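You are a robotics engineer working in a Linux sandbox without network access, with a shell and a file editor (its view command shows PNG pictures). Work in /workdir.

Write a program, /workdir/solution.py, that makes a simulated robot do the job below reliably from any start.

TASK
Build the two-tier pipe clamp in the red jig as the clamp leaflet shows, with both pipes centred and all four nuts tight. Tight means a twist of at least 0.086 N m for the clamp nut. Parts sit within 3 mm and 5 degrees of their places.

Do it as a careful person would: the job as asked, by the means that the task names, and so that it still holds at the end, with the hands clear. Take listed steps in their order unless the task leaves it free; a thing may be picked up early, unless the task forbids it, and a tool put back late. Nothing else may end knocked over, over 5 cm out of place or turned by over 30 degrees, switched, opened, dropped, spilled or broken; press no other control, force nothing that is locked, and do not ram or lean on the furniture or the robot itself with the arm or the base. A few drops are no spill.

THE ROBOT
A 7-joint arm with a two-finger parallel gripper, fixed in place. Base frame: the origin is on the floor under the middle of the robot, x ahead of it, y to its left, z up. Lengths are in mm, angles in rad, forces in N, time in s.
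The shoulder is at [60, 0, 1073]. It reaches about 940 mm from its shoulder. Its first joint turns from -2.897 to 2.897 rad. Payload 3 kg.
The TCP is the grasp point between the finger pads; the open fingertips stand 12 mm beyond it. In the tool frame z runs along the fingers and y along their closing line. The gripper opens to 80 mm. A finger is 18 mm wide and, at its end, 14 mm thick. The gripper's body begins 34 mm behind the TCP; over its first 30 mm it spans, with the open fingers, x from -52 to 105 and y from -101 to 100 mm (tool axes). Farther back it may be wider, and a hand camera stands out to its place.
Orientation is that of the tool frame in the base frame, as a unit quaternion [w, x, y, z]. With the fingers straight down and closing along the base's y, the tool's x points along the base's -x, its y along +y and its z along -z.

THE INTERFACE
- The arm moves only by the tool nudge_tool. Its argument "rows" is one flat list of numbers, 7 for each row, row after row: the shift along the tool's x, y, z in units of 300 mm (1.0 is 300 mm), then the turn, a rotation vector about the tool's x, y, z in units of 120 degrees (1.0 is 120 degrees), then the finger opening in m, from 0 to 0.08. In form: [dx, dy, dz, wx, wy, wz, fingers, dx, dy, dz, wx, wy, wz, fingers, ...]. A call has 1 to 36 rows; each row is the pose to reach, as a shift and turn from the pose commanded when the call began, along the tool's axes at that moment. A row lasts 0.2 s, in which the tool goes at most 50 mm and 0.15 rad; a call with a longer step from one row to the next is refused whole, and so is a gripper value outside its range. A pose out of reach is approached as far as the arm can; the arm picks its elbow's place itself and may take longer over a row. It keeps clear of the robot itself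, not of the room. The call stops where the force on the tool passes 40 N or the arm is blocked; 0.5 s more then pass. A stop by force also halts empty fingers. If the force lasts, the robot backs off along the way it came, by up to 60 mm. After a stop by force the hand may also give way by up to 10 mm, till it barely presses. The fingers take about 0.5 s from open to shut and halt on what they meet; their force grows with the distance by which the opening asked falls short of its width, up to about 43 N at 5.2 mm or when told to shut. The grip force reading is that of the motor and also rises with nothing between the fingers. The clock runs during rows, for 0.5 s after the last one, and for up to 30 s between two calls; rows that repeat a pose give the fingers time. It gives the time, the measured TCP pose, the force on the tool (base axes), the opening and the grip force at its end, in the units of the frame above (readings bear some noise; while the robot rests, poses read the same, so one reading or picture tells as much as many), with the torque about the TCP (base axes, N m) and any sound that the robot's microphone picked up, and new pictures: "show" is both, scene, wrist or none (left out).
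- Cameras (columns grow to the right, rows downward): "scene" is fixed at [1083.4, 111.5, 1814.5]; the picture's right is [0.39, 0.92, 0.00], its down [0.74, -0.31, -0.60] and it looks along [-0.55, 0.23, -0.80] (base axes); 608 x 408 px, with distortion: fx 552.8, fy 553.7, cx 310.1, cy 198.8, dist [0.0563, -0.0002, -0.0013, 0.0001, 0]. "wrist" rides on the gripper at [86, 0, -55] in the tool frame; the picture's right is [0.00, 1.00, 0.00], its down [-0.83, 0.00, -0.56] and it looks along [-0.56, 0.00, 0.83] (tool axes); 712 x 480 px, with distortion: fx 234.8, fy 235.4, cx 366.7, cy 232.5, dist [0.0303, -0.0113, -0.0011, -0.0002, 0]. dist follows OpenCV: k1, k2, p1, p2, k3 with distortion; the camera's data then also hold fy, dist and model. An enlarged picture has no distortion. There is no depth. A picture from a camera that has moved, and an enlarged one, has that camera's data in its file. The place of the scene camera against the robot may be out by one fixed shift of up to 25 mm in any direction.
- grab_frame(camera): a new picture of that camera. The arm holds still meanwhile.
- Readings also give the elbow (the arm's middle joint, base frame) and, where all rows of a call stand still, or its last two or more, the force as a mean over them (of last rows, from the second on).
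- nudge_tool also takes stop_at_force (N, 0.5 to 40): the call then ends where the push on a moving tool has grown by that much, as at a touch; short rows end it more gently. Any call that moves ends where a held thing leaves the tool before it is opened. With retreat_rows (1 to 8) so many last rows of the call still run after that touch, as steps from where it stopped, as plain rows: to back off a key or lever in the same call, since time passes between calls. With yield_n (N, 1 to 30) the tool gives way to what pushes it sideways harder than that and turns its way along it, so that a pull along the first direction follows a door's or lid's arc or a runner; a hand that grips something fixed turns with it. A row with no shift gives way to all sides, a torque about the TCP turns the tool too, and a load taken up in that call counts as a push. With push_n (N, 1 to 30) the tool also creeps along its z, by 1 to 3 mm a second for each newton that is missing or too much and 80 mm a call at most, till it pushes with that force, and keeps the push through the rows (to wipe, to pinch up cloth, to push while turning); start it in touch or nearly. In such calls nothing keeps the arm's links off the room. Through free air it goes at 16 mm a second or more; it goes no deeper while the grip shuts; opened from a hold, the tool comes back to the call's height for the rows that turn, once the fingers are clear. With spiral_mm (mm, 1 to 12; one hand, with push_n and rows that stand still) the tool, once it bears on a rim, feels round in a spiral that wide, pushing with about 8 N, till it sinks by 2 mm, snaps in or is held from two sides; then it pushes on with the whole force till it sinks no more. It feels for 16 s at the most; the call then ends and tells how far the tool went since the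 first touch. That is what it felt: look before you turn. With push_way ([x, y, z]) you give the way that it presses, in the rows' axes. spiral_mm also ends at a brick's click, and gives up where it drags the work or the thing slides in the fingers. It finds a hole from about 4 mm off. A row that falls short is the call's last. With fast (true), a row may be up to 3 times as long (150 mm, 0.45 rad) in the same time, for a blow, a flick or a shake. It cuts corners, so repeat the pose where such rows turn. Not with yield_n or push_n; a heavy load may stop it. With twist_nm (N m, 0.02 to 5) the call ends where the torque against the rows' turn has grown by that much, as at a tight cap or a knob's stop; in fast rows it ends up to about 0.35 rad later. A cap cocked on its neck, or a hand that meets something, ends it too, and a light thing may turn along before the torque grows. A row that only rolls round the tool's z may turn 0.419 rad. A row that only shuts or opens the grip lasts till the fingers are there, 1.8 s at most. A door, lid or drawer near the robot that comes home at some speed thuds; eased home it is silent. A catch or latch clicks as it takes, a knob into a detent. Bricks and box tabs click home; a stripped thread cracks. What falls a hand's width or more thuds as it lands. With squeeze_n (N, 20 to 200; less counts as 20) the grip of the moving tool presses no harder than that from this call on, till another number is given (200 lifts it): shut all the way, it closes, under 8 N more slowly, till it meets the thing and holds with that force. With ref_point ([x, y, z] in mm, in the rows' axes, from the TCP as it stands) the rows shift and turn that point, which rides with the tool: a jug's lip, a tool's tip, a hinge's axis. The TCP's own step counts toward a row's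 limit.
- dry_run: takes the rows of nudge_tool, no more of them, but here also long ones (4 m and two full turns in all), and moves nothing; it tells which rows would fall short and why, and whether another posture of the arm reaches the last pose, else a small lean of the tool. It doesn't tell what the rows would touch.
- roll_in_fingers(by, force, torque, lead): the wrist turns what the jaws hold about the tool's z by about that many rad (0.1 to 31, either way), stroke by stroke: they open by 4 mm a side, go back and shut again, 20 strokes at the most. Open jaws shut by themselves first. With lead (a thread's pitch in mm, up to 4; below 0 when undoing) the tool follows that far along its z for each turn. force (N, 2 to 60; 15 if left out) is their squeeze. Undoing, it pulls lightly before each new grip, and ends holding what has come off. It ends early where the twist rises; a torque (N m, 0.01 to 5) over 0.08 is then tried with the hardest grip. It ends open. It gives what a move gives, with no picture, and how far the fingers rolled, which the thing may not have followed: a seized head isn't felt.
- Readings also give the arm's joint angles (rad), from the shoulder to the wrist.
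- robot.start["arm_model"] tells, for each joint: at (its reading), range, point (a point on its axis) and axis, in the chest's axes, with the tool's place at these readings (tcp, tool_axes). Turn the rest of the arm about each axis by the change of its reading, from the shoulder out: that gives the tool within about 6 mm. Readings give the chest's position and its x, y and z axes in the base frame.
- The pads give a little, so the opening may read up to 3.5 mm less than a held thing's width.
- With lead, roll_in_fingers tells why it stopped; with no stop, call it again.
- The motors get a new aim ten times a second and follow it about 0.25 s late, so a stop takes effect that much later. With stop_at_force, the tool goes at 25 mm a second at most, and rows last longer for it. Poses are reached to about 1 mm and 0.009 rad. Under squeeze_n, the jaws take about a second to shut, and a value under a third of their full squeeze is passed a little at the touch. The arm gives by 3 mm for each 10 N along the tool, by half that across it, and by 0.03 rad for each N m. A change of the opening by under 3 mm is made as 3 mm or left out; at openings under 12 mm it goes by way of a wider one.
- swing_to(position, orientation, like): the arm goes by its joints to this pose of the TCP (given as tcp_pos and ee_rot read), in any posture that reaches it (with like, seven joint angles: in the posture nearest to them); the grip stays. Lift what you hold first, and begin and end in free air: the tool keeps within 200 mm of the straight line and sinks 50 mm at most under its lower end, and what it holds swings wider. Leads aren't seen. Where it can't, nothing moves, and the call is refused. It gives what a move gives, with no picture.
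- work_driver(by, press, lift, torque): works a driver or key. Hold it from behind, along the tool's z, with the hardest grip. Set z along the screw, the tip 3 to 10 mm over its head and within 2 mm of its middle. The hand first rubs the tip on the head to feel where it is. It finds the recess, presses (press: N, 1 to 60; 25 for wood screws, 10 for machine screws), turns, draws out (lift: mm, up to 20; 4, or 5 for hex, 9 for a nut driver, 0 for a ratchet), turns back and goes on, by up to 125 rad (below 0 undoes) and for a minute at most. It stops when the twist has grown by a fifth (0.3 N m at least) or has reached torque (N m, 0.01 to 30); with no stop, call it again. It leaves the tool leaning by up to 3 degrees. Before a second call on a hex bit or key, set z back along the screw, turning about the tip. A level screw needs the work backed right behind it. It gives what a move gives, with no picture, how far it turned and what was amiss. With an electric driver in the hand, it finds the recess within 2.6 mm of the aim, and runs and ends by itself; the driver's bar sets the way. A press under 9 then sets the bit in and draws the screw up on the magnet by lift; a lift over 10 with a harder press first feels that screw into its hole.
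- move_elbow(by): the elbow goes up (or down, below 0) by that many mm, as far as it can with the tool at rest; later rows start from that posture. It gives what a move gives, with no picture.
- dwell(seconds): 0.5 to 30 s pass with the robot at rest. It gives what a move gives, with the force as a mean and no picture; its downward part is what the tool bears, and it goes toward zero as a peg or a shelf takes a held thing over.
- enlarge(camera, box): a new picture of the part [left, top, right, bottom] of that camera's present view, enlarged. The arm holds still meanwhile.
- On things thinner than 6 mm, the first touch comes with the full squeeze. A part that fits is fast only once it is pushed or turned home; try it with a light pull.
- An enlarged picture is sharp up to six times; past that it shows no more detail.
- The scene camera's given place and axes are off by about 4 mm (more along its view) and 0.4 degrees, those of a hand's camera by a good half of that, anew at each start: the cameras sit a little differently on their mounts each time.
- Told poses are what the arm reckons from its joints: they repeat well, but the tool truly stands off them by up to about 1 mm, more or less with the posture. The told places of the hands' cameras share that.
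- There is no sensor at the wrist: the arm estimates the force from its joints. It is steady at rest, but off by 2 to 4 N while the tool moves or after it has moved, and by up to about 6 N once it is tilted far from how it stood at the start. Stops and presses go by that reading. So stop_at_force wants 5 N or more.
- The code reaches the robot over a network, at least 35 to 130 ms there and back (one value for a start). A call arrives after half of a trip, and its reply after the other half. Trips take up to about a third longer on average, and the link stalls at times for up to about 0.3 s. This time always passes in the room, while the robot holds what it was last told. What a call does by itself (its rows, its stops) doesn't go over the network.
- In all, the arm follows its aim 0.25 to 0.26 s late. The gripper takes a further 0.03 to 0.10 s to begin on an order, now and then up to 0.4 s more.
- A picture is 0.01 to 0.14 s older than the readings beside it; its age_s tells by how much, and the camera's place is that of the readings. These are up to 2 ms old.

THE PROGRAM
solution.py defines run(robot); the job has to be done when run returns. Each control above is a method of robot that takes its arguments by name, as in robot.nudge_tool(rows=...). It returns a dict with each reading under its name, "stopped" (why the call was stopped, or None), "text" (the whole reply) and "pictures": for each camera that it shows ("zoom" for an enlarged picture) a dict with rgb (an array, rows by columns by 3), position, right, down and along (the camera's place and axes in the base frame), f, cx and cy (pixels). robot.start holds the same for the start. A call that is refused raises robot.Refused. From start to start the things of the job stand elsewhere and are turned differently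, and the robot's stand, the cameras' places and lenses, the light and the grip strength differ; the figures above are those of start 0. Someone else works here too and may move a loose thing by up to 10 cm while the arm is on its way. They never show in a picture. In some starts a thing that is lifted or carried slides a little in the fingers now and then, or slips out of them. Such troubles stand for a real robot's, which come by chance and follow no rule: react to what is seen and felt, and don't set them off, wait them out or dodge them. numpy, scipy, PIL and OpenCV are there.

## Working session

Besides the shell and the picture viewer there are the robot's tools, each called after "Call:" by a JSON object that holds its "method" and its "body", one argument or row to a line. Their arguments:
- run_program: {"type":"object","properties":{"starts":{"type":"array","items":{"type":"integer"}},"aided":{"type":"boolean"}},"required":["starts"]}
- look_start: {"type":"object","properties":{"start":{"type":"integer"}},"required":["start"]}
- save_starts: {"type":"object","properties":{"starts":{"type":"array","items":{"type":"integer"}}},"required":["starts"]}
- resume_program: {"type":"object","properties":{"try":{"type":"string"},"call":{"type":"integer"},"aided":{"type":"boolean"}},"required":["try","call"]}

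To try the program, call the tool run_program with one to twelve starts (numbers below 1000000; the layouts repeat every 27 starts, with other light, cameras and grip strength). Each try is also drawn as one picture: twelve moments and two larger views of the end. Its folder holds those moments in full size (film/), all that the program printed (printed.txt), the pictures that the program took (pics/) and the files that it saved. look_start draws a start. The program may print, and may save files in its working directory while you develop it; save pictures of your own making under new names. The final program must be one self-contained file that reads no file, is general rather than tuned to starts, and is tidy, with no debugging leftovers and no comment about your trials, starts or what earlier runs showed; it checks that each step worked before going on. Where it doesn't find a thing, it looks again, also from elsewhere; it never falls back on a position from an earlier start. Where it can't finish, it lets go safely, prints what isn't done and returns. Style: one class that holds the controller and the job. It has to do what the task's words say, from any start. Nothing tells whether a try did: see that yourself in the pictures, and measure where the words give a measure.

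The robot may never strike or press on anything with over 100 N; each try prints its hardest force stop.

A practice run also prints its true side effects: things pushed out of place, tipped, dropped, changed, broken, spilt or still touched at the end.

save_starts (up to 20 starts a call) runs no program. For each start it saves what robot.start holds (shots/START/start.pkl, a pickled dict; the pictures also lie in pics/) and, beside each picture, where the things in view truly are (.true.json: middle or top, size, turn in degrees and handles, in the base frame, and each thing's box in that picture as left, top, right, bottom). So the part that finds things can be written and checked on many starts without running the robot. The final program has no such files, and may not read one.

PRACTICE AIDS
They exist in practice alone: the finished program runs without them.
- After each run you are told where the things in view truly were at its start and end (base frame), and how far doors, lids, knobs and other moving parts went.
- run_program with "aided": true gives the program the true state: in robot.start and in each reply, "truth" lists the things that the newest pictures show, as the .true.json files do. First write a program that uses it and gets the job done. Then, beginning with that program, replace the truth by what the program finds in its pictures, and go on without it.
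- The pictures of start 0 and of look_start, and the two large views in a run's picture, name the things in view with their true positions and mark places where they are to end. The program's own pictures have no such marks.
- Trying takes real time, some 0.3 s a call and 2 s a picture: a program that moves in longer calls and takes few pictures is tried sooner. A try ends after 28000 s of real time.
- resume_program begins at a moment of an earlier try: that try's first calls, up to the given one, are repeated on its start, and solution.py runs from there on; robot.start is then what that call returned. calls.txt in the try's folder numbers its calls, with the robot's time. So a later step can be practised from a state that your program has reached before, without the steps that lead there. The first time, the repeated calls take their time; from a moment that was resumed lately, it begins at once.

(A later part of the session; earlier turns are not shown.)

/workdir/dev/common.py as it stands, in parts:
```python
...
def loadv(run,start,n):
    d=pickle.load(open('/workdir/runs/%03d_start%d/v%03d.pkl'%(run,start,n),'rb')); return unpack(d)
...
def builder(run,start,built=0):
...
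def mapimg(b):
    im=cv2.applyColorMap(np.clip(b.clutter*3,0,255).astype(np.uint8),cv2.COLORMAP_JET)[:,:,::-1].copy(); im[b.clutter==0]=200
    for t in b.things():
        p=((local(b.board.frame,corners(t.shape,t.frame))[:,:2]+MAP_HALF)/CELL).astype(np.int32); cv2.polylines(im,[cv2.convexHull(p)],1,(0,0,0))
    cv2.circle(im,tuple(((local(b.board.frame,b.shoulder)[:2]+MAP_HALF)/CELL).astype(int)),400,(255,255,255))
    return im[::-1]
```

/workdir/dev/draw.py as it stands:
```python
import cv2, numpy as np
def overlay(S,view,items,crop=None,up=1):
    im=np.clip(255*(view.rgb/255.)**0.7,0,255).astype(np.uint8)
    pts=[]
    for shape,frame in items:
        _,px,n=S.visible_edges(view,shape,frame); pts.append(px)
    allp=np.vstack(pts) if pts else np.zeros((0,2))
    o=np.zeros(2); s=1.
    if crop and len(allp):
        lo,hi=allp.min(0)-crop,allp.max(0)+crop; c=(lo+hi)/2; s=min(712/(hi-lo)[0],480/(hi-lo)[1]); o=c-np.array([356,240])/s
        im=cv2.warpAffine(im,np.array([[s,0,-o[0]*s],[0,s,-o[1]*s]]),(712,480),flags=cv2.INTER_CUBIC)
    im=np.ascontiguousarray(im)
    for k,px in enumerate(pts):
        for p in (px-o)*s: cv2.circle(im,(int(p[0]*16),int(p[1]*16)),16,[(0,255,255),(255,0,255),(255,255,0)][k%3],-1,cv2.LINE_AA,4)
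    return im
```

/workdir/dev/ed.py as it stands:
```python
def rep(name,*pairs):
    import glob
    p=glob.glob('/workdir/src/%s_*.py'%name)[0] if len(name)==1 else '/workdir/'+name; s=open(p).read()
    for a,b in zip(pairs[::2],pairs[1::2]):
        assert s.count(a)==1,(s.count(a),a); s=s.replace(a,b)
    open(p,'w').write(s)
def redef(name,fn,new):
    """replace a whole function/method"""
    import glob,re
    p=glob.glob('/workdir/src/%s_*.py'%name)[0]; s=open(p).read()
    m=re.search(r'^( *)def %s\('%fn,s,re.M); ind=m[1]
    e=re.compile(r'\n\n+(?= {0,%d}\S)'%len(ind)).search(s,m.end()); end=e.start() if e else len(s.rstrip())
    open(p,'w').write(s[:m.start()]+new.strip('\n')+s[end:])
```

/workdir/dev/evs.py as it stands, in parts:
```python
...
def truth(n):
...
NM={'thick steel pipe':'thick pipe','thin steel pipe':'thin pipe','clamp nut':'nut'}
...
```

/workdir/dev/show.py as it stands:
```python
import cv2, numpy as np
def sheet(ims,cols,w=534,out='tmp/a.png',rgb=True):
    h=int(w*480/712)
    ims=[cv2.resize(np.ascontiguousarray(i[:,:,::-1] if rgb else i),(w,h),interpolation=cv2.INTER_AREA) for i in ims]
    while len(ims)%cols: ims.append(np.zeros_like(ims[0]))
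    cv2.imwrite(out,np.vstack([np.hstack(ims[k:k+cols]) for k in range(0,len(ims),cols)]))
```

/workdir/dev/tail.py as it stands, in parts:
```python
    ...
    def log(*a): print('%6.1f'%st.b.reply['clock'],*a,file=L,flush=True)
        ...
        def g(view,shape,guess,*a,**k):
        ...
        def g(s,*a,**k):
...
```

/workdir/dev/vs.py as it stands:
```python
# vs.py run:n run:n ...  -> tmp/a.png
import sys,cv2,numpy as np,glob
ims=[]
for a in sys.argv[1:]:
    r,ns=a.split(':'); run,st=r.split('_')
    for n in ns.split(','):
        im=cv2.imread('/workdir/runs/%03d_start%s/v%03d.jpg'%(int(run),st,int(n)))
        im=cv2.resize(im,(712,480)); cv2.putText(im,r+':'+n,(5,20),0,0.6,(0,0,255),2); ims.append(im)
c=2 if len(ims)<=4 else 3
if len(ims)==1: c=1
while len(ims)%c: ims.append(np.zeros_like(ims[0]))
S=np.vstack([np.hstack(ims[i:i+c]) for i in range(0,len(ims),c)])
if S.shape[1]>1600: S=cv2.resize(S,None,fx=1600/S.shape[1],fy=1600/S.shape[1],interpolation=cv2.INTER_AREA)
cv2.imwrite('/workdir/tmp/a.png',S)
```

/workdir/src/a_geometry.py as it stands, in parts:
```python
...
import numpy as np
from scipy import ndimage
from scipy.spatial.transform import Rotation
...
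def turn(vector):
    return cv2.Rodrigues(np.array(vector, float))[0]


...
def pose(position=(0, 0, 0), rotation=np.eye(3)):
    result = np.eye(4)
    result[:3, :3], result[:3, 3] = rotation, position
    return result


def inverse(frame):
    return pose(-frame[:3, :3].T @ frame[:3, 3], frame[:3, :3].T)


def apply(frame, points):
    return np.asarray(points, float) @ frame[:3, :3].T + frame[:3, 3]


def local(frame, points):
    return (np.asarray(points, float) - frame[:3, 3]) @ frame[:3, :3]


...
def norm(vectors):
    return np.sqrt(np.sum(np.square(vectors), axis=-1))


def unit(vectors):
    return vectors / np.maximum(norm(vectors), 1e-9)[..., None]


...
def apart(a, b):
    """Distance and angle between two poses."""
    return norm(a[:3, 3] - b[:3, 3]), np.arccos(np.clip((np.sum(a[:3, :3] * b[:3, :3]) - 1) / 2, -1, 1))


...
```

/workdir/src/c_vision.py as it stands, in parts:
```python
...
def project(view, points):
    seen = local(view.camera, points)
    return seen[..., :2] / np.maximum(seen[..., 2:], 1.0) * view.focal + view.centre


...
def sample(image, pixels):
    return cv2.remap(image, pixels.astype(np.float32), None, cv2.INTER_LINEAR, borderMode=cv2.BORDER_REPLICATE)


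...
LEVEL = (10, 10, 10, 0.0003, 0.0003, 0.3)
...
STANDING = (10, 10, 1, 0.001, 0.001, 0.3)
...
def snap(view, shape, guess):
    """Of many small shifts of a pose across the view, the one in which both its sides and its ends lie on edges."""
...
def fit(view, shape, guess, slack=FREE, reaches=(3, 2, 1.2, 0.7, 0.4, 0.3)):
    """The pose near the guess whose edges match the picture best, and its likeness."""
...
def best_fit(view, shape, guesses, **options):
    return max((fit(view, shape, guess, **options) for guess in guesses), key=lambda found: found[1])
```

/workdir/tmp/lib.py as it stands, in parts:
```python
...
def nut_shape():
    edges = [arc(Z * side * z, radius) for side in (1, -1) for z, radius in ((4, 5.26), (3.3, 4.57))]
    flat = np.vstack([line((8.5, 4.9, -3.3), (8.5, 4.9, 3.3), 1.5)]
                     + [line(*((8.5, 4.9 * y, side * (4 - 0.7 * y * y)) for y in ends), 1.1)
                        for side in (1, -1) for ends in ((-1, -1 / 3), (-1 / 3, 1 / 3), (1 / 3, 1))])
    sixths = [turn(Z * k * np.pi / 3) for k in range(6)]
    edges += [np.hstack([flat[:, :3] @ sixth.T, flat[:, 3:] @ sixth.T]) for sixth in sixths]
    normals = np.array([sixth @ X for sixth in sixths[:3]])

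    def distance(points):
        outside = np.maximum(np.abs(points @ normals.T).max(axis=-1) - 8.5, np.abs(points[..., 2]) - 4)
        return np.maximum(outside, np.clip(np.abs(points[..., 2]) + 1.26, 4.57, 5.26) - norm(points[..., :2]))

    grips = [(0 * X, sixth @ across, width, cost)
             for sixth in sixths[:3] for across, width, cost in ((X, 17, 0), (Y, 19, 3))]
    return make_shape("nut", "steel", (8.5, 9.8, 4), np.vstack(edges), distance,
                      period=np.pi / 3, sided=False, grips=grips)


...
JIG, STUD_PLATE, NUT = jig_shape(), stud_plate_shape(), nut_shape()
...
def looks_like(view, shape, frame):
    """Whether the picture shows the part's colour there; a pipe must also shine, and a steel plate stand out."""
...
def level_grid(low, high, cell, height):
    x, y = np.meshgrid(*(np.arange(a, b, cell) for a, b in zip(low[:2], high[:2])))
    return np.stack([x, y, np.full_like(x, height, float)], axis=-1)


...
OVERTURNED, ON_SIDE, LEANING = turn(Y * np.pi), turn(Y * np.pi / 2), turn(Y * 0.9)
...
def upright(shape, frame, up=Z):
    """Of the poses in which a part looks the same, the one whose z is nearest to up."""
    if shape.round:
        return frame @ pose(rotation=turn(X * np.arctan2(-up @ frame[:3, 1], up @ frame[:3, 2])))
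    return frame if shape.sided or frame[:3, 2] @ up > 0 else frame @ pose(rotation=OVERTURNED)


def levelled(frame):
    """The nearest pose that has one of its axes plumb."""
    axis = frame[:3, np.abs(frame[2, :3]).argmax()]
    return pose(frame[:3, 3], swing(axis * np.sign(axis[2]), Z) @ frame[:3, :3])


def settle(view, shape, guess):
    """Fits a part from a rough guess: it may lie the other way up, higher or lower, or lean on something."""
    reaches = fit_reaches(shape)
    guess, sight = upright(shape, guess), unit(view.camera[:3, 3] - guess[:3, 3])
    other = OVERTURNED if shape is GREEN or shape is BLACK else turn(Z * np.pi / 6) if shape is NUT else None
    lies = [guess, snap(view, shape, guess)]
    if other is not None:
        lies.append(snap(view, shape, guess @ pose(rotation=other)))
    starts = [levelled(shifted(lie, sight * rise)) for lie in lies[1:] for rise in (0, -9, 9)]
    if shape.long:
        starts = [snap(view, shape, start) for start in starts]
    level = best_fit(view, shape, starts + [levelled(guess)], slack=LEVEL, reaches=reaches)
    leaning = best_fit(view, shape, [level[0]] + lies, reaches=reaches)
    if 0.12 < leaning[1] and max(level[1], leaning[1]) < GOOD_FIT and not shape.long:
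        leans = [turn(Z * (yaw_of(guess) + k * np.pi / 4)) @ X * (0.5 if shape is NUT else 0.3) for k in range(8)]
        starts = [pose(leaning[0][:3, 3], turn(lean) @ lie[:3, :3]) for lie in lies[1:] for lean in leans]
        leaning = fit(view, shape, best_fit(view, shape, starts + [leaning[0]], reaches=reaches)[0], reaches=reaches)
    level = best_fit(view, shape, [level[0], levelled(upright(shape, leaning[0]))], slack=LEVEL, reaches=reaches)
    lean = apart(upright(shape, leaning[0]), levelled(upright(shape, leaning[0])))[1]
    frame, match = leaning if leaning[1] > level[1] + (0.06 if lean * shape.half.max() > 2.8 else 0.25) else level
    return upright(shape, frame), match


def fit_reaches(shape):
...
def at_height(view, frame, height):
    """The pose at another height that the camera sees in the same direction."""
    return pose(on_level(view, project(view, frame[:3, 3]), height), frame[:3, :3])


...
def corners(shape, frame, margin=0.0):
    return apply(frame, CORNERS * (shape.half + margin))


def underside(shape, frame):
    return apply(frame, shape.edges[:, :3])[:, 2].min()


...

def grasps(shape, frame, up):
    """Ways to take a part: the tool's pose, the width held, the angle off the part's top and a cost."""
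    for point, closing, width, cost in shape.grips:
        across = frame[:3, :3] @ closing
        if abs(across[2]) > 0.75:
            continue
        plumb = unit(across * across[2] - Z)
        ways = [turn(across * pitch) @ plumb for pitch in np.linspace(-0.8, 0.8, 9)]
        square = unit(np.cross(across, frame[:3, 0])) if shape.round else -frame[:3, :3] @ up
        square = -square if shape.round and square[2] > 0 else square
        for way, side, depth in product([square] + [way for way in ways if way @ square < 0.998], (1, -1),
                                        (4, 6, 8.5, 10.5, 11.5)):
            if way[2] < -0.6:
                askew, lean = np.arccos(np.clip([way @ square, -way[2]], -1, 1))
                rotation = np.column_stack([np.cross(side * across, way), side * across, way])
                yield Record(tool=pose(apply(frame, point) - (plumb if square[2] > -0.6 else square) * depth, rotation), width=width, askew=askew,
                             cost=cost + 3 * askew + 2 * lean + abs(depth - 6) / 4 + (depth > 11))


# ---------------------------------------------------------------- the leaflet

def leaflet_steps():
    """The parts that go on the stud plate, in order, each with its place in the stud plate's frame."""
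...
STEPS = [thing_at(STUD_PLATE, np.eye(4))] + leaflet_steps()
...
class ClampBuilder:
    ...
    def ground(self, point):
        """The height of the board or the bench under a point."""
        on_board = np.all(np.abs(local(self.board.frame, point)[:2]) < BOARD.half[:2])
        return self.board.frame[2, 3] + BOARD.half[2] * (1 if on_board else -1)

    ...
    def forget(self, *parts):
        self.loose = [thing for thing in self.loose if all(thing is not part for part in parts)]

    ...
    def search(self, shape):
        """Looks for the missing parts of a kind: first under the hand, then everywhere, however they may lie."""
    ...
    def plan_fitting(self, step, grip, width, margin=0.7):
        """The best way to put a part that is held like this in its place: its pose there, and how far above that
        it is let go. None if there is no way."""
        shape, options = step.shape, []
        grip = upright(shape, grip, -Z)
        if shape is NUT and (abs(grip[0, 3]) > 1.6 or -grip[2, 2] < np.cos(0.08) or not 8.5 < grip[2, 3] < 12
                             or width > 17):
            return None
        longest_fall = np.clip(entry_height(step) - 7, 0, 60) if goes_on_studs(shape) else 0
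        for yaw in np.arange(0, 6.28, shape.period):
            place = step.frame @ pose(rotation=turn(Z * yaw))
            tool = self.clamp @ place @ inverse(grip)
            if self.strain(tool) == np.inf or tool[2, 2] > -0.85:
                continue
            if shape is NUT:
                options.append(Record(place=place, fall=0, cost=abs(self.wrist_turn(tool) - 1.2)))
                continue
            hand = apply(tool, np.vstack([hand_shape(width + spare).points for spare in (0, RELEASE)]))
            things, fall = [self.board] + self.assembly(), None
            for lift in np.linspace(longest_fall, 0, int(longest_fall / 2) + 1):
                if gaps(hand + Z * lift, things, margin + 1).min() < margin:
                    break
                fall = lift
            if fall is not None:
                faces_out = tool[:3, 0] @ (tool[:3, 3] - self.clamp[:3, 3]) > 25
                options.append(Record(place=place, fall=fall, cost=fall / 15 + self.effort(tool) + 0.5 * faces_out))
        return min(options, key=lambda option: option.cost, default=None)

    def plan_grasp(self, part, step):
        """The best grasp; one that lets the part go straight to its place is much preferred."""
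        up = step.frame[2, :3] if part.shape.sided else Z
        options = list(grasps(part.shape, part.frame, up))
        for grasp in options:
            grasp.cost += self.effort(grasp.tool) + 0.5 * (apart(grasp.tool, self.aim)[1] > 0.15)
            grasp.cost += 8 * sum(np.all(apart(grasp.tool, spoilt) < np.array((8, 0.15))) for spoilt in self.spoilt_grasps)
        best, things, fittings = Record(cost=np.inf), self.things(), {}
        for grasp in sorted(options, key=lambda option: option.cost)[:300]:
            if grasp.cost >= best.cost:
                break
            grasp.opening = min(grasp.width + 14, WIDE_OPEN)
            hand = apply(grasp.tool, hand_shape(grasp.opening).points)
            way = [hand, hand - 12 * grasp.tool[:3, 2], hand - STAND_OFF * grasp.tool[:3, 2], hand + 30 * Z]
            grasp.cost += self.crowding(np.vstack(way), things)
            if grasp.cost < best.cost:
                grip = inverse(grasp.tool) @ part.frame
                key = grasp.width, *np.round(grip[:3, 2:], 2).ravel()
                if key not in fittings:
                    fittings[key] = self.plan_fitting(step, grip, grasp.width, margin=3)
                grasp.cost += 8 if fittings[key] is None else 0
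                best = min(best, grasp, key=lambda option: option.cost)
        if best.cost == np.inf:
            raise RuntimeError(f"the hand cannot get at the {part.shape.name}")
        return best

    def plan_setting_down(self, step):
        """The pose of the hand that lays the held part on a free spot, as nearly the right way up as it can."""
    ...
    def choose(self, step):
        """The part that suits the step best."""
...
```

View /workdir/tmp/a.png

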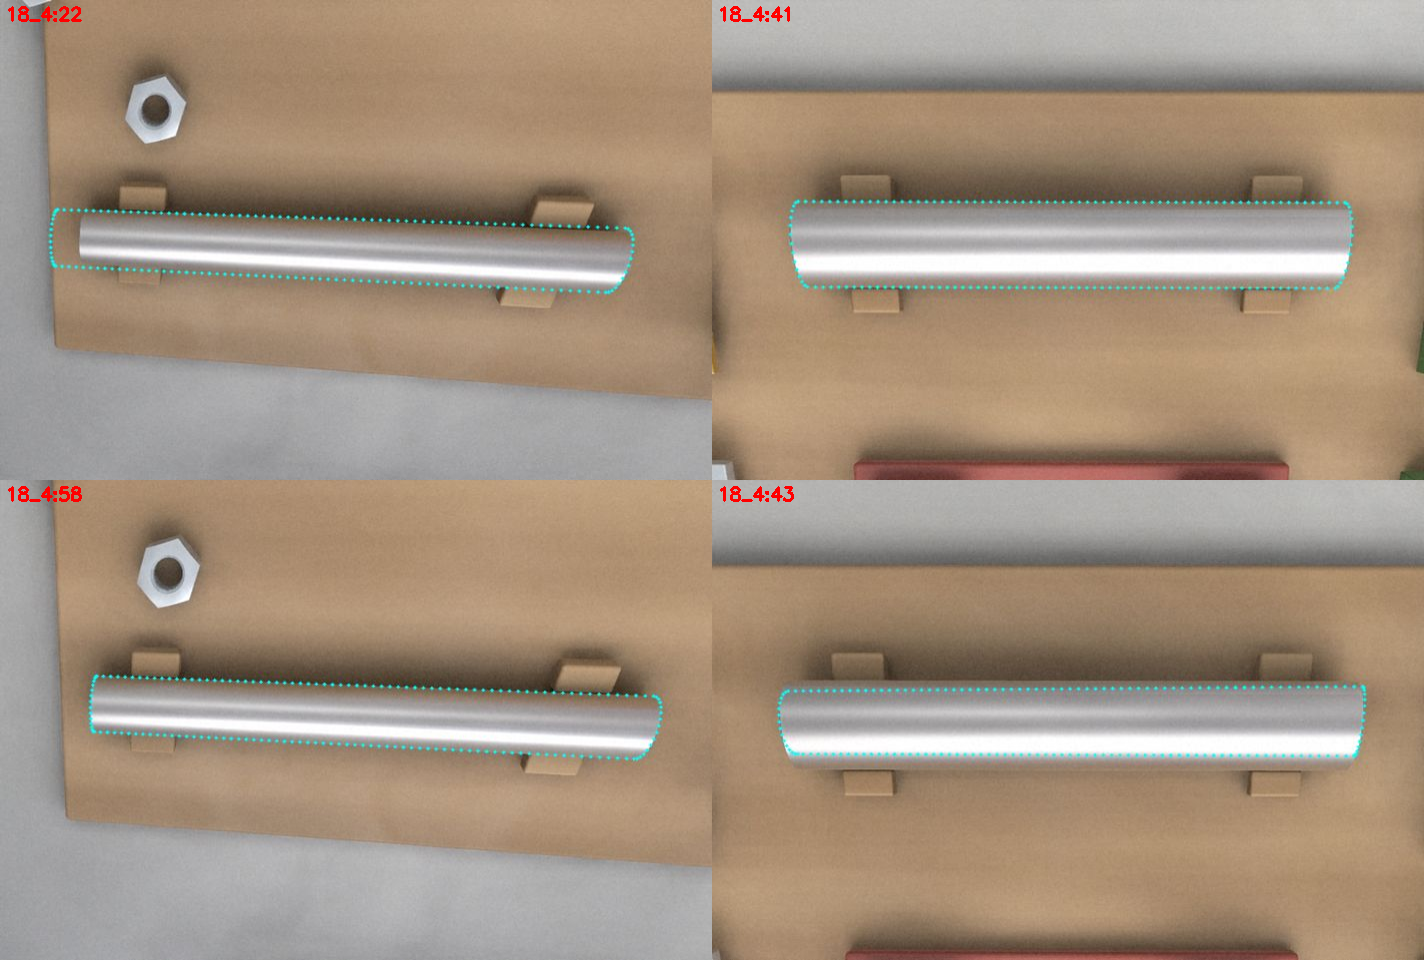

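```bash
cd /workdir/dev && python3 - <<'E'
from ed import *
redef('f','locate','''
    def locate(self, view, shape, guess):
        """Fits a loose part. Nuts and pipes tell their distance poorly, so they are rather taken to touch the ground."""
        frame, match = settle(view, shape, guess)
        if shape.round:
            lying = [at_height(view, levelled(lie), self.ground(lie[:3, 3]) + shape.half[2]) for lie in (guess, frame)]
            rest = best_fit(view, shape, [snap(view, shape, lie) for lie in lying], slack=STANDING)
            return max(rest, (frame, 0.75 * match), key=lambda found: found[1])
        drop = min((underside(shape, frame) - self.ground(corner) for corner in corners(shape, frame)), key=abs)
        if shape is NUT and abs(drop) < 6.5:
            frame = at_height(view, frame, frame[2, 3] - drop)
        return frame, match
''')
E
cat > t5.py <<'E'
from common import *
from evs import truth,NM
import re
for run in map(int,sys.argv[1:]):
  for f in sorted(glob.glob('/workdir/runs/%03d_start*/log.txt'%run)):
    n=int(f.split('start')[1].split('/')[0]); b=builder(run,n); T={NM.get(t['name']):t for t in truth(n%27)}; out=[]
    for l in open(f):
        m=re.search(r' v(\d+) settle (\w+ pipe) m(\S+)',l)
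        if not m or float(m[3])<0.25: continue
        v=loadv(run,n,int(m[1])); fr,ma=b.locate(v,v.shape,v.guess); d=fr[:3,3]-T[m[2]]['centre']
        if norm(d)<25: out.append('v%s %s %.2f>%.2f d%.1f'%(m[1],m[2][:5],float(m[3]),ma,norm(d)))
        elif ma>0.33: out.append('[v%s false %s %.2f>%.2f]'%(m[1],m[2][:5],float(m[3]),ma))
    print(run,n,'; '.join(out))
E
(python3 t5.py 17 > ../tmp/o1 &  python3 t5.py 18 > ../tmp/o2; wait); cat ../tmp/o1 ../tmp/o2
```

```text
17 0 v13 thin  0.74>0.70 d2.7; v29 thick 0.83>0.82 d2.4; v53 thick 0.71>0.70 d1.0; [v61 false thick 0.71>0.51]; v103 thin  0.80>0.81 d2.5
17 12 v16 thin  0.76>0.76 d1.4; [v24 false thick 0.36>0.36]; v30 thick 0.74>0.66 d1.2; v52 thick 0.59>0.53 d0.5; v54 thick 0.67>0.54 d1.8; v56 thick 0.60>0.50 d1.7; v58 thick 0.65>0.51 d1.3; v59 thick 0.61>0.48 d1.4; v101 thin  0.74>0.72 d1.5
17 13 v20 thin  0.78>0.71 d1.8; [v28 false thin  0.73>0.40]; [v33 false thin  0.71>0.52]; v82 thick 0.86>0.85 d1.6; [v86 false thick 0.40>0.34]
17 15 v24 thin  0.78>0.72 d1.0; [v32 false thick 0.43>0.35]; v37 thick 0.79>0.76 d1.5; v61 thick 0.65>0.62 d1.2; v103 thin  0.73>0.70 d1.4
17 2 v19 thin  0.80>0.80 d1.3; v35 thick 0.79>0.72 d1.4; [v36 false thick 0.73>0.36]; v58 thick 0.70>0.65 d0.8; [v60 false thick 0.42>0.40]; [v62 false thick 0.58>0.55]; [v86 false thick 0.52>0.48]; [v110 false thick 0.53>0.42]; [v111 false thick 0.57>0.34]; [v113 false thick 0.54>0.39]; [v115 false thick 0.54>0.38]
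17 3 v16 thin  0.59>0.57 d2.7; [v35 false thin  0.39>0.36]; [v36 false thin  0.53>0.38]; v42 thick 0.77>0.69 d1.7; v71 thick 0.56>0.37 d0.8
17 4 v15 thin  0.76>0.76 d2.8; v30 thick 0.75>0.67 d2.3; [v31 false thick 0.46>0.41]; v57 thick 0.63>0.58 d1.8; v99 thin  0.71>0.68 d0.9
17 8 v22 thin  0.79>0.78 d0.7; [v32 false thick 0.37>0.36]; v36 thick 0.68>0.55 d0.5; v61 thick 0.61>0.51 d0.5; v103 thin  0.68>0.66 d0.8
18 0 [v21 false thick 0.45>0.34]; v22 thin  0.76>0.76 d2.7; v43 thick 0.85>0.84 d2.4
18 1 v17 thin  0.77>0.76 d1.3; v32 thick 0.82>0.82 d1.4
18 10 v19 thin  0.67>0.67 d1.4; v35 thick 0.78>0.76 d1.2
18 11 v17 thin  0.73>0.73 d1.5; [v26 false thick 0.36>0.36]; v33 thick 0.77>0.77 d1.2
18 2 v21 thin  0.80>0.80 d1.1; v39 thick 0.73>0.72 d1.4; [v40 false thick 0.58>0.43]
18 3 v18 thin  0.58>0.57 d2.4; [v32 false thick 0.46>0.34]; v34 thin  0.71>0.71 d1.2; [v50 false thick 0.48>0.38]; [v51 false thick 0.36>0.33]; v57 thick 0.71>0.71 d1.6
18 4 v22 thin  0.36>0.72 d2.9; [v37 false thick 0.30>0.34]; v41 thick 0.66>0.66 d2.3; [v42 false thick 0.38>0.34]; [v43 false thin  0.59>0.44]; [v54 false thin  0.40>0.34]; v58 thin  0.75>0.75 d3.0
18 5 v14 thin  0.77>0.77 d0.8; [v25 false thick 0.39>0.34]; v32 thick 0.74>0.73 d0.8; [v33 false thick 0.57>0.56]
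18 6 v17 thin  0.68>0.68 d1.6; v29 thick 0.61>0.63 d0.8
18 7 v14 thin  0.75>0.75 d1.6; [v28 false thick 0.39>0.34]; v35 thick 0.80>0.79 d0.8; [v36 false thick 0.61>0.59]
18 8 v26 thin  0.81>0.80 d0.8; [v36 false thick 0.44>0.35]; v41 thick 0.59>0.58 d0.5
18 9 v14 thin  0.76>0.76 d1.8; v32 thick 0.65>0.64 d1.2
```

```bash
cd /workdir/dev && cat > tmp6.py <<'E'
from common import *
ims=[]
for r,n,k in [(18,5,33),(18,7,36),(17,3,71),(17,12,59)]:
    b=builder(r,n); v=loadv(r,n,k); fr,m=b.locate(v,v.shape,v.guess); print(r,n,k,m,fr[:3,3],looks_like(v,v.shape,fr)); ims.append(overlay(S,v,[(v.shape,fr)]))
sheet(ims,2,out='../tmp/a.png')
E
python3 tmp6.py
```

```text
18 5 33 0.5619594014352631 [294.17 227.4  751.52] True
18 7 36 0.5901600429928537 [128.88 264.47 751.92] False
17 3 71 0.36913679223337076 [260.17 535.88 761.  ] True
17 12 59 0.4758870766859737 [239.71 498.89 760.57] True
```

View /workdir/tmp/a.png

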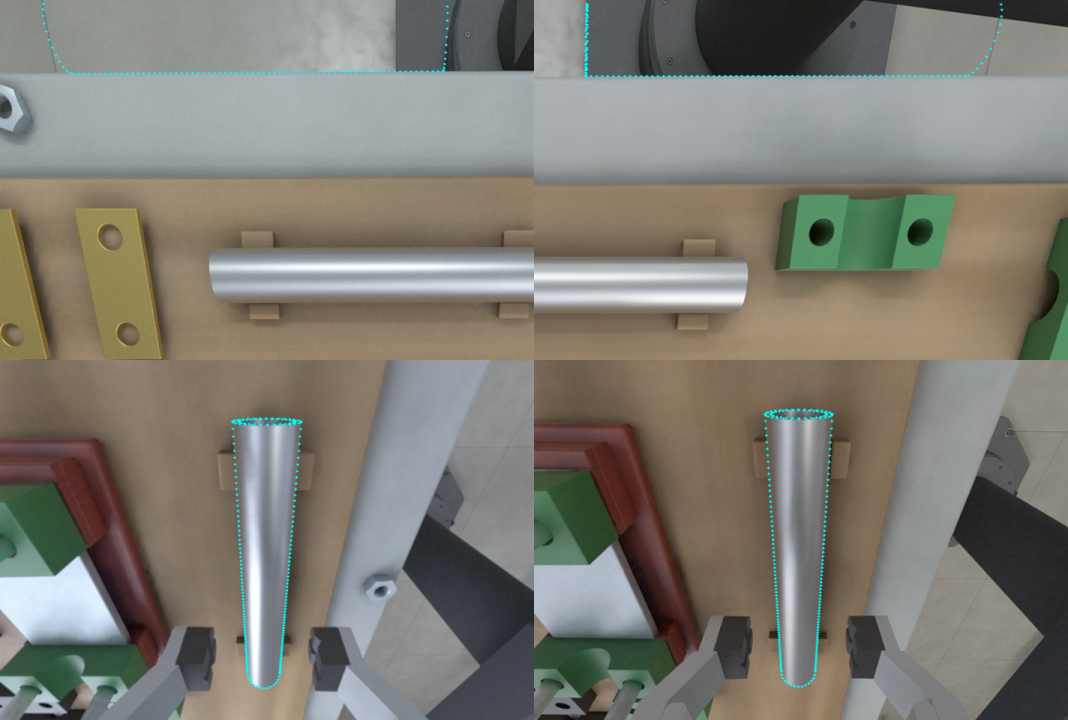

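```bash
cd /workdir/dev && cat > plans.py <<'E'
from common import *
run=int(sys.argv[1])
for n in map(int,sys.argv[2:]):
    b=builder(run,n); out=[]; t=time.time()
    for step in STEPS:
        b.search=lambda s:None
        try:
            p=b.choose(step); g=b.plan_grasp(p,step); grip=inverse(g.tool)@p.frame
            direct=b.plan_fitting(step,grip,g.width) is not None
            b.forget(p); b.aim=g.tool
            s=''
            if not direct:
                b.held=Record(shape=p.shape,frame=upright(p.shape,grip,-Z),width=g.width); tl=b.plan_setting_down(step); lie=tl@b.held.frame
                s=' stage(t%d drop%.1f)'%(np.degrees(apart(upright(p.shape,lie),levelled(upright(p.shape,lie)))[1]),underside(p.shape,lie)-b.ground(lie[:3,3])); b.held=None
            if g.cost>(16 if p.shape is NUT else 9) or (s and p.shape is not NUT): out.append('%s@%s c%.0f ask%.1f lean%.1f w%d g%s%s'%(p.shape.name[:5],local(b.board.frame,p.frame[:3,3])[:2].astype(int),g.cost,g.askew,np.arccos(-g.tool[2,2]),g.width,grip[[0,2],3].round(0),s))
            elif s: out.append('n'+s)
        except RuntimeError as e: out.append('FAIL '+str(e))
        b.built.append(step)
    print(n,'%ds'%(time.time()-t),'; '.join(out),flush=True)
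E
(python3 plans.py 18 0 1 2 3 4 5 > ../tmp/o1 &  python3 plans.py 18 6 7 8 9 10 11 > ../tmp/o2; wait); cat ../tmp/o1 ../tmp/o2
python3 -c "
from common import *
sheet([mapimg(builder(18,n)) for n in range(12)],3,out='../tmp/a.png')"
```

```text
0 6s FAIL the hand cannot get at the nut; FAIL the hand cannot get at the nut; FAIL the hand cannot get at the nut
1 7s black@[-327  209] c18 ask0.4 lean0.4 w70 g[-1. 12.]
2 4s nut@[226 143] c16 ask0.4 lean0.4 w17 g[ 4. 11.] stage(t0 drop1.0); nut@[330 112] c39 ask0.8 lean0.8 w17 g[-8.  8.] stage(t0 drop1.0)
3 7s thin @[191 108] c29 ask0.2 lean0.4 w18 g[ 9. 14.]; FAIL the hand cannot get at the nut; FAIL the hand cannot get at the nut
4 6s n stage(t0 drop1.0); n stage(t0 drop1.0)
5 9s 
6 6s green@[-134   -5] c13 ask0.6 lean0.6 w70 g[-5.  7.] stage(t0 drop1.0); n stage(t0 drop1.0)
7 8s black@[-133  100] c19 ask3.1 lean0.0 w70 g[0. 8.] stage(t18 drop1.0)
8 7s n stage(t0 drop1.0); n stage(t10 drop1.0); nut@[442  -4] c18 ask0.4 lean0.4 w17 g[ 4. 11.] stage(t0 drop1.0)
9 5s nut@[397 147] c18 ask0.6 lean0.6 w17 g[-6.  9.] stage(t0 drop1.0); nut@[383 191] c19 ask0.6 lean0.6 w19 g[-6.  9.] stage(t0 drop1.0)
10 20s green@[-135   -5] c13 ask0.6 lean0.6 w70 g[-5.  7.] stage(t0 drop1.0); black@[-299  107] c14 ask0.6 lean0.2 w70 g[6. 9.] stage(t4 drop1.0); nut@[296  22] c19 ask0.8 lean0.8 w19 g[-8.  7.] stage(t33 drop1.0); n stage(t0 drop1.0)
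11 10s n stage(t0 drop1.0)
```

View /workdir/tmp/a.png

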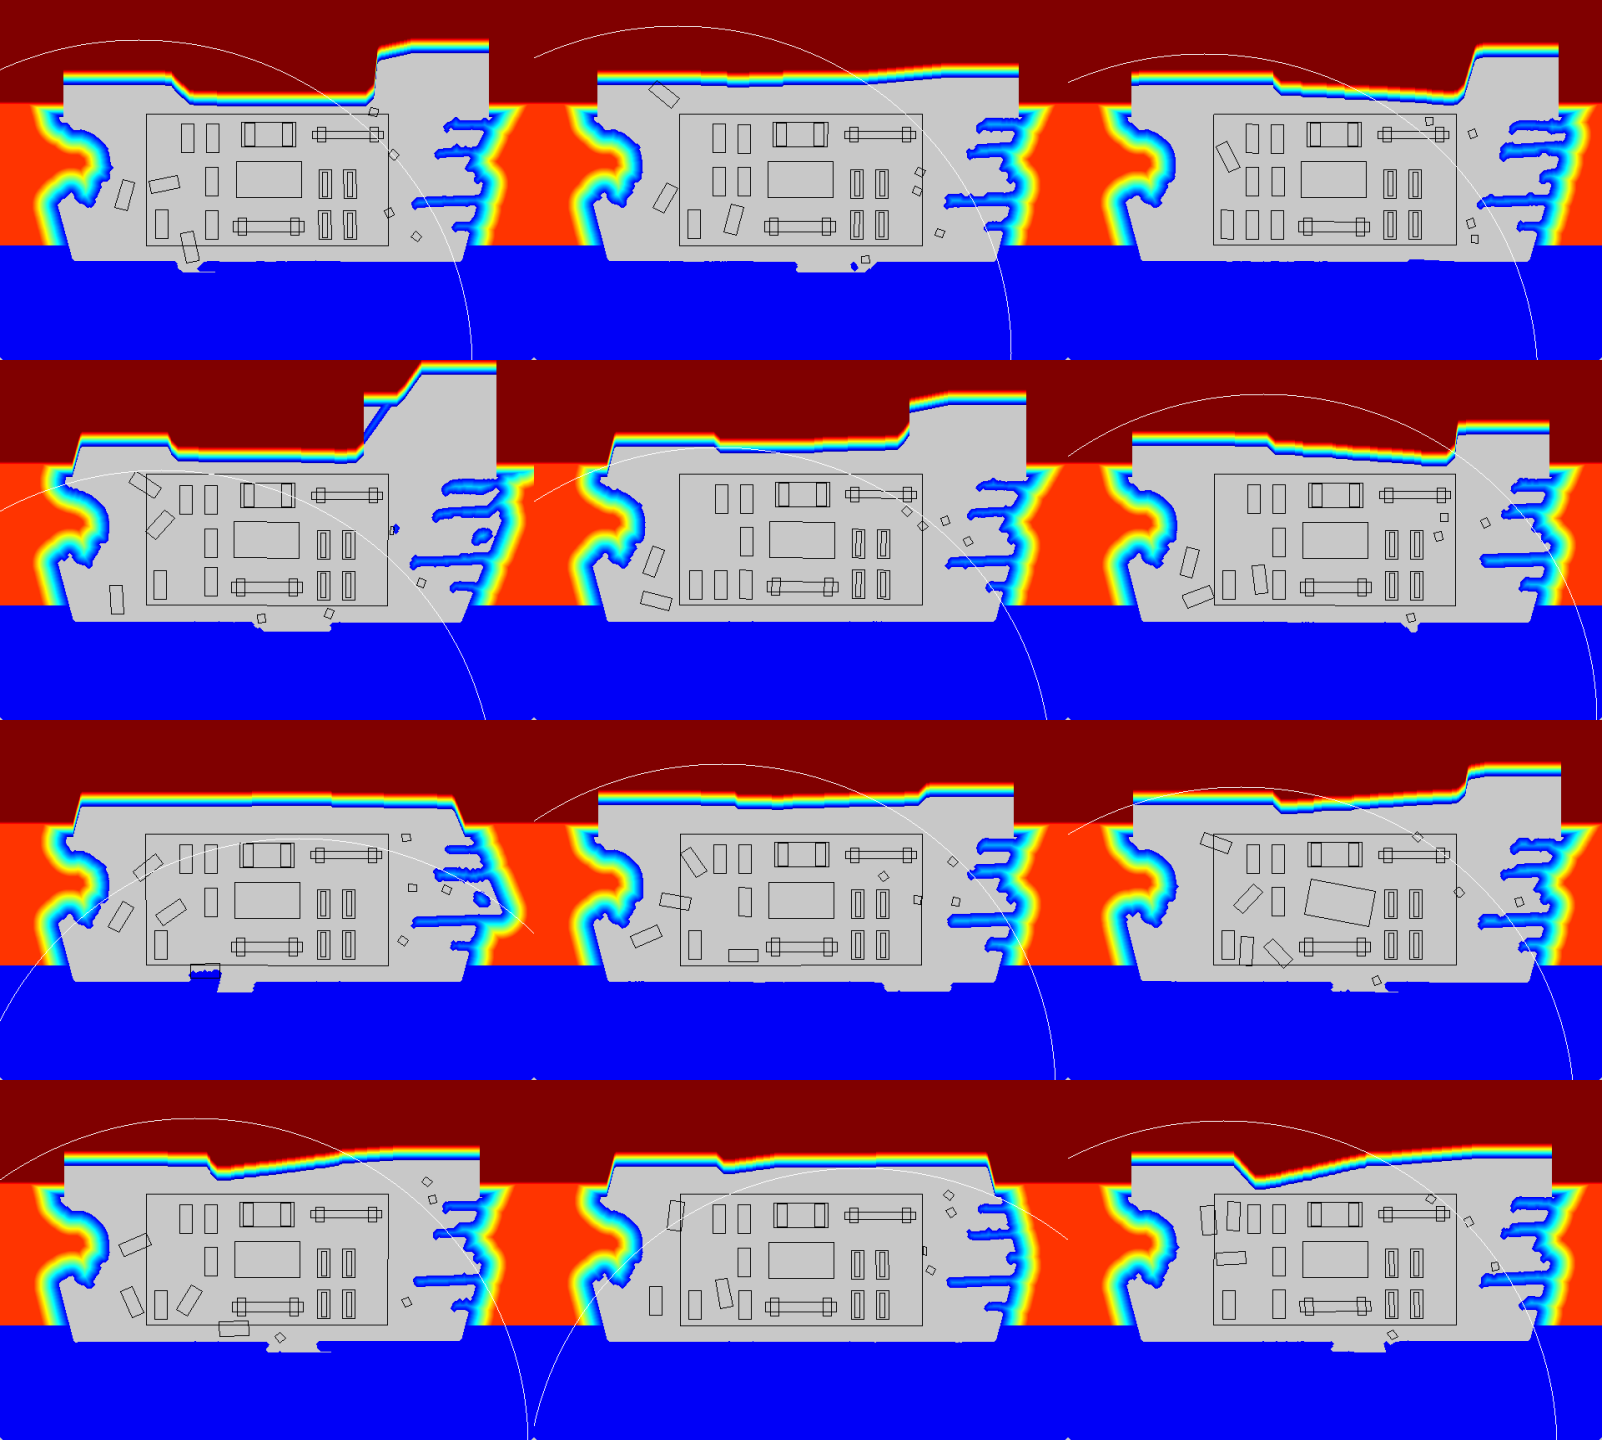

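```bash
cd /workdir/dev && grep -E "settle nut m0.[5-9]" ../runs/018_start3/log.txt | tail -1 | cut -c1-150; grep -E "black" ../runs/018_start7/log.txt | sed -E 's/ +/ /g'| cut -c1-150; grep area ../runs/018_start0/log.txt | tail -2
```

```text
 147.6   v83 settle nut m0.58 d [ 0.2  2.5 -4.3] a180.0 at [545.3 702.5 751.2] y-77.4 t90.0
 9.4 v4 settle black half shell m0.91 d [-0.7 -0.1 1.5] a0.0 at [ 56.2 572.9 756.4] y-173.8 t180.0
 9.4 v5 settle black half shell m0.74 d [-0.3 0.2 2.7] a0.0 at [-66.2 550.9 757.6] y-140.3 t180.0
 9.4 v6 settle black half shell m0.91 d [-0.6 -0. 1.8] a0.0 at [ -3.5 566.6 756.7] y-173.8 t180.0
 56.4 v40 settle black half shell m0.83 d [-0.2 0.2 -0.6] a0.7 at [-99.4 450.7 754.4] y85.8 t10.8
 56.4 black half shell [-133.1 100.8 12. ] y-179.9 t180.0 m0.91
 56.4 black half shell [-257.1 91.9 13.2] y-146.4 t180.0 m0.74
 56.4 black half shell [-193.1 100.8 12.3] y-179.9 t180.0 m0.91
 56.4 black half shell [-300.7 -4.3 9.9] y79.7 t10.8 m0.83
 100.8  area v55 [ 290. -105.   -0.]
 108.0  area v58 [290. 115.  -0.]
```

```bash
cd /workdir/dev && python3 vs.py 18_0:58,59 18_3:83 18_10:53 18_7:5,6
```

```text
(no output)
```

View /workdir/tmp/a.png

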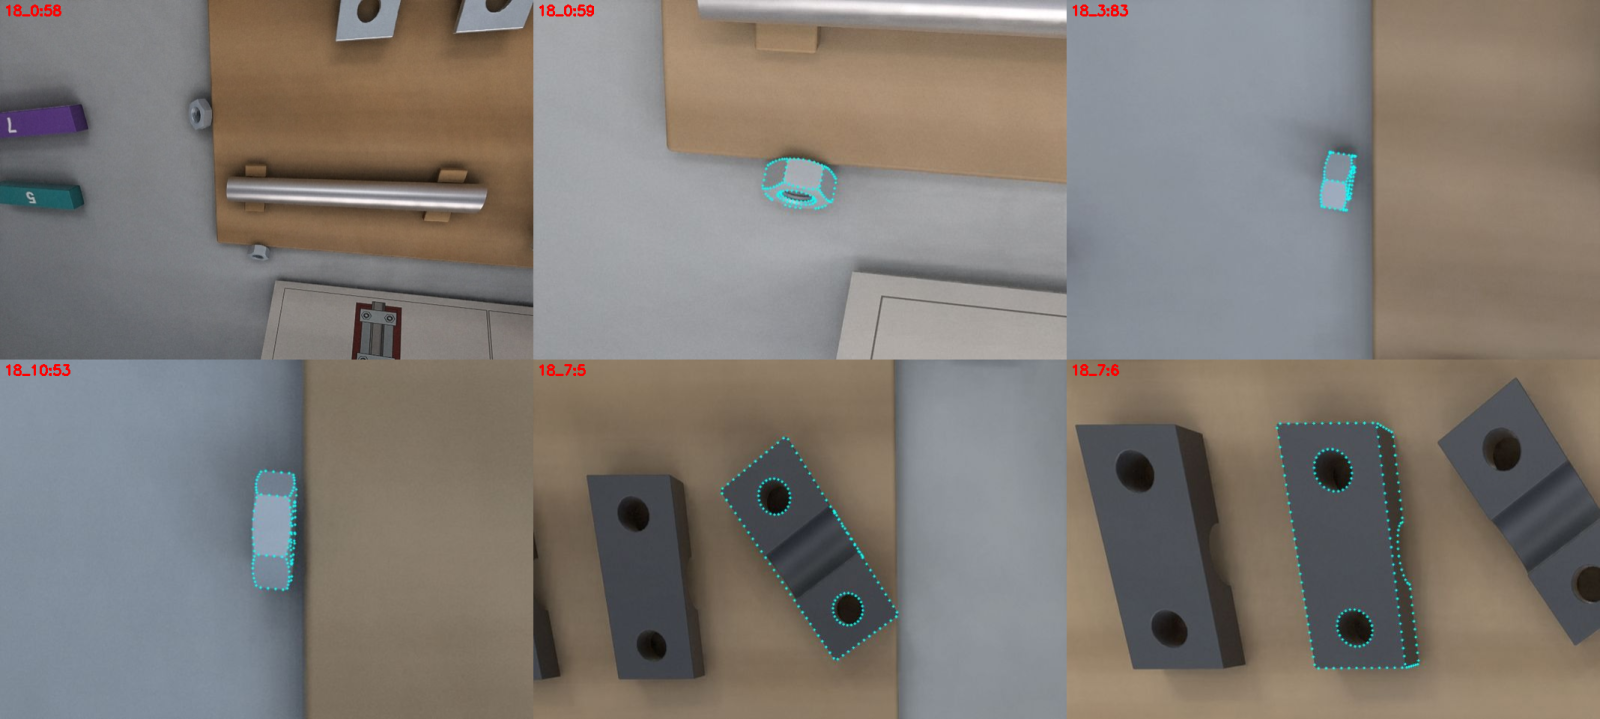

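```bash
cd /workdir/dev && cat > t6.py <<'E'
from common import *
from evs import truth,NM
import re
def groove(view,shape,frame):
    top=shape.half[2]*np.sign(local(frame,view.camera[:3,3])[2])
    g=level_grid((-10,-12),(11,13),1.0,top)
    t=np.median(sample(view.tone,project(view,apply(frame,g))).mean(axis=-1),axis=1)
    y=np.arange(len(t)); return np.std(t-np.polyval(np.polyfit(y,t,1),y))
R=[]
for run in (17,18):
  for f in sorted(glob.glob('/workdir/runs/%03d_start*/log.txt'%run)):
    n=int(f.split('start')[1].split('/')[0]); T=truth(n%27)
    for l in open(f):
        m=re.search(r' v(\d+) settle (\w+ half shell) m(\S+)',l)
        if not m or float(m[3])<0.5: continue
        v=loadv(run,n,int(m[1])); fr=v.result[0]
        t=min(T,key=lambda t:norm(fr[:3,3]-t['centre']))
        if norm(fr[:3,3]-t['centre'])>8: continue
        R.append((m[2][:5],t['tilt']>90,round(groove(v,v.shape,fr),4),fr[2,2]<0,run,n,int(m[1])))
for c in('green','black'):
  for o in(0,1):
    r=sorted(x[2:] for x in R if x[0]==c and x[1]==o); print(c,'over' if o else 'up',len(r),r[:3],r[-3:],'wrong',[x for x in r if x[1]!=o])
E
python3 t6.py | sed 's/np.True_/T/g; s/np.False_/F/g; s/np.float64//g'
```

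```text
green up 54 [((0.0214), F, 18, 6, 39), ((0.0363), F, 18, 9, 30), ((0.0375), F, 17, 2, 46)] [((0.1162), F, 17, 3, 41), ((0.1319), F, 17, 13, 47), ((0.139), F, 17, 13, 44)] wrong []
green over 55 [((0.0011), T, 18, 8, 45), ((0.0014), T, 18, 3, 61), ((0.0014), T, 18, 7, 34)] [((0.0047), T, 17, 15, 67), ((0.0051), T, 17, 13, 37), ((0.0064), T, 17, 0, 67)] wrong []
black up 55 [((0.071), F, 18, 1, 8), ((0.0971), T, 18, 7, 5), ((0.0988), F, 18, 3, 8)] [((0.2533), F, 17, 3, 101), ((0.2553), F, 17, 0, 91), ((0.3122), F, 17, 3, 107)] wrong [((0.0971), T, 18, 7, 5), ((0.1533), T, 17, 2, 6)]
black over 50 [((0.0016), T, 17, 3, 7), ((0.0017), T, 17, 3, 6), ((0.0017), T, 18, 3, 6)] [((0.0055), T, 17, 13, 5), ((0.0077), T, 18, 4, 6), ((0.0087), T, 17, 4, 6)] wrong []
```

```bash
cd /workdir/dev && python3 - <<'E'
from ed import *
rep('d','''def settle(view, shape, guess):''','''def other_way_up(view, shape, frame):
    """Whether the shading of a half shell shows a groove where this pose has none, or the reverse."""
    facing = unit(local(frame, view.camera[:3, 3]))[2]
    middle = level_grid((-10, -12), (11, 13), 1, shape.half[2] * np.sign(facing))
    shade = np.median(sample(view.tone, project(view, apply(frame, middle))).mean(axis=-1), axis=1)
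    return abs(facing) > 0.4 and (np.std(signal.detrend(shade)) > 0.014) != (facing > 0)


def settle(view, shape, guess):''',
'''else 0.25) else level
''','''else 0.25) else level
    if other is OVERTURNED and other_way_up(view, shape, frame):
        frame, match = fit(view, shape, frame @ pose(rotation=other), LEVEL, reaches)
''')
rep('a','from scipy import ndimage','from scipy import ndimage, signal')
redef('e','grasps','''
def grasps(shape, frame, up):
    """Ways to take a part: the tool's pose, the width held, the angle off the part's top and a cost."""
    for point, closing, width, cost in shape.grips:
        across = frame[:3, :3] @ closing
        if abs(across[2]) > 0.75:
            continue
        plumb = unit(across * across[2] - Z)
        square = unit(np.cross(across, frame[:3, 0])) if shape.round else -frame[:3, :3] @ up
        square = -square if shape.round and square[2] > 0 else square
        ways = [turn(across * pitch) @ plumb for pitch in np.linspace(-0.8, 0.8, 17)]
        ways = [way for way in ways if way @ square < 0.998] + [square] * int(abs(square @ across) < 0.1)
        inward = plumb if square[2] > -0.6 or abs(square @ across) > 0.1 else square
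        for way, side in product([way for way in ways if way[2] < -0.6], (1, -1)):
            askew, lean = np.arccos(np.clip([way @ square, -way[2]], -1, 1))
            rotation = np.column_stack([np.cross(side * across, way), side * across, way])
            for depth, aside in product((4, 6, 8.5, 10.5, 11.5), (0, 3, -3, 6, -6) if shape is NUT else (0,)):
                offset = inward * depth + rotation[:, 0] * aside
                rim = max(abs(offset @ rotation[:, 0]) - 6, 0) + max(offset @ way - 11, 0)
                yield Record(tool=pose(apply(frame, point) - offset, rotation), width=width, askew=askew,
                             cost=cost + 3 * askew + 2 * lean + abs(depth - 6) / 4 + abs(aside) / 2 + 2 * rim)
''')
rep('b','''for across, width, cost in ((X, 17, 0), (Y, 19, 3))]
''','''for across, width, cost in ((X, 17, 0), (Y, 19, 3))]
    grips += [(sixth @ X * 5, Z, 8, 4) for sixth in sixths]
''')
rep('f','key=lambda option: option.cost)[:300]:','key=lambda option: option.cost):',
'''or width > 17):''','''or width != 17):''')
E
(python3 plans.py 18 0 1 2 3 4 5 > ../tmp/o1 &  python3 plans.py 18 6 7 8 9 10 11 > ../tmp/o2; wait); cat ../tmp/o1 ../tmp/o2
```

```text
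0 71s nut@[255 166] c48 ask1.1 lean0.3 w19 g[10.  6.] stage(t36 drop1.0); nut@[303  61] c19 ask0.5 lean0.2 w17 g[ 3. 10.] stage(t9 drop1.0)
1 22s black@[-327  209] c18 ask0.5 lean0.5 w70 g[-0. 13.]
2 14s n stage(t0 drop1.0); nut@[330 112] c43 ask0.8 lean0.8 w17 g[-8.  8.] stage(t0 drop1.0)
3 41s thin @[191 108] c28 ask0.2 lean0.4 w18 g[ 9. 14.]; FAIL the hand cannot get at the nut; FAIL the hand cannot get at the nut
4 30s n stage(t0 drop1.0); n stage(t0 drop1.0)
5 27s 
6 17s n stage(t0 drop1.0)
7 21s black@[-133  100] c19 ask3.1 lean0.0 w70 g[0. 8.] stage(t18 drop1.0)
8 42s n stage(t0 drop1.0); n stage(t4 drop1.0); nut@[442  -4] c17 ask0.4 lean0.4 w17 g[ 4. 11.] stage(t0 drop1.0)
9 22s nut@[397 147] c17 ask0.3 lean0.3 w17 g[ 3. 11.] stage(t0 drop1.0); nut@[383 191] c19 ask0.5 lean0.5 w19 g[-6. 10.] stage(t0 drop1.0)
10 120s black@[-299  107] c14 ask0.6 lean0.2 w70 g[6. 9.] stage(t4 drop1.0); nut@[296  22] c19 ask1.6 lean0.0 w8 g[-0. 15.] stage(t22 drop1.0); n stage(t0 drop1.0)
11 47s n stage(t0 drop1.0)
```

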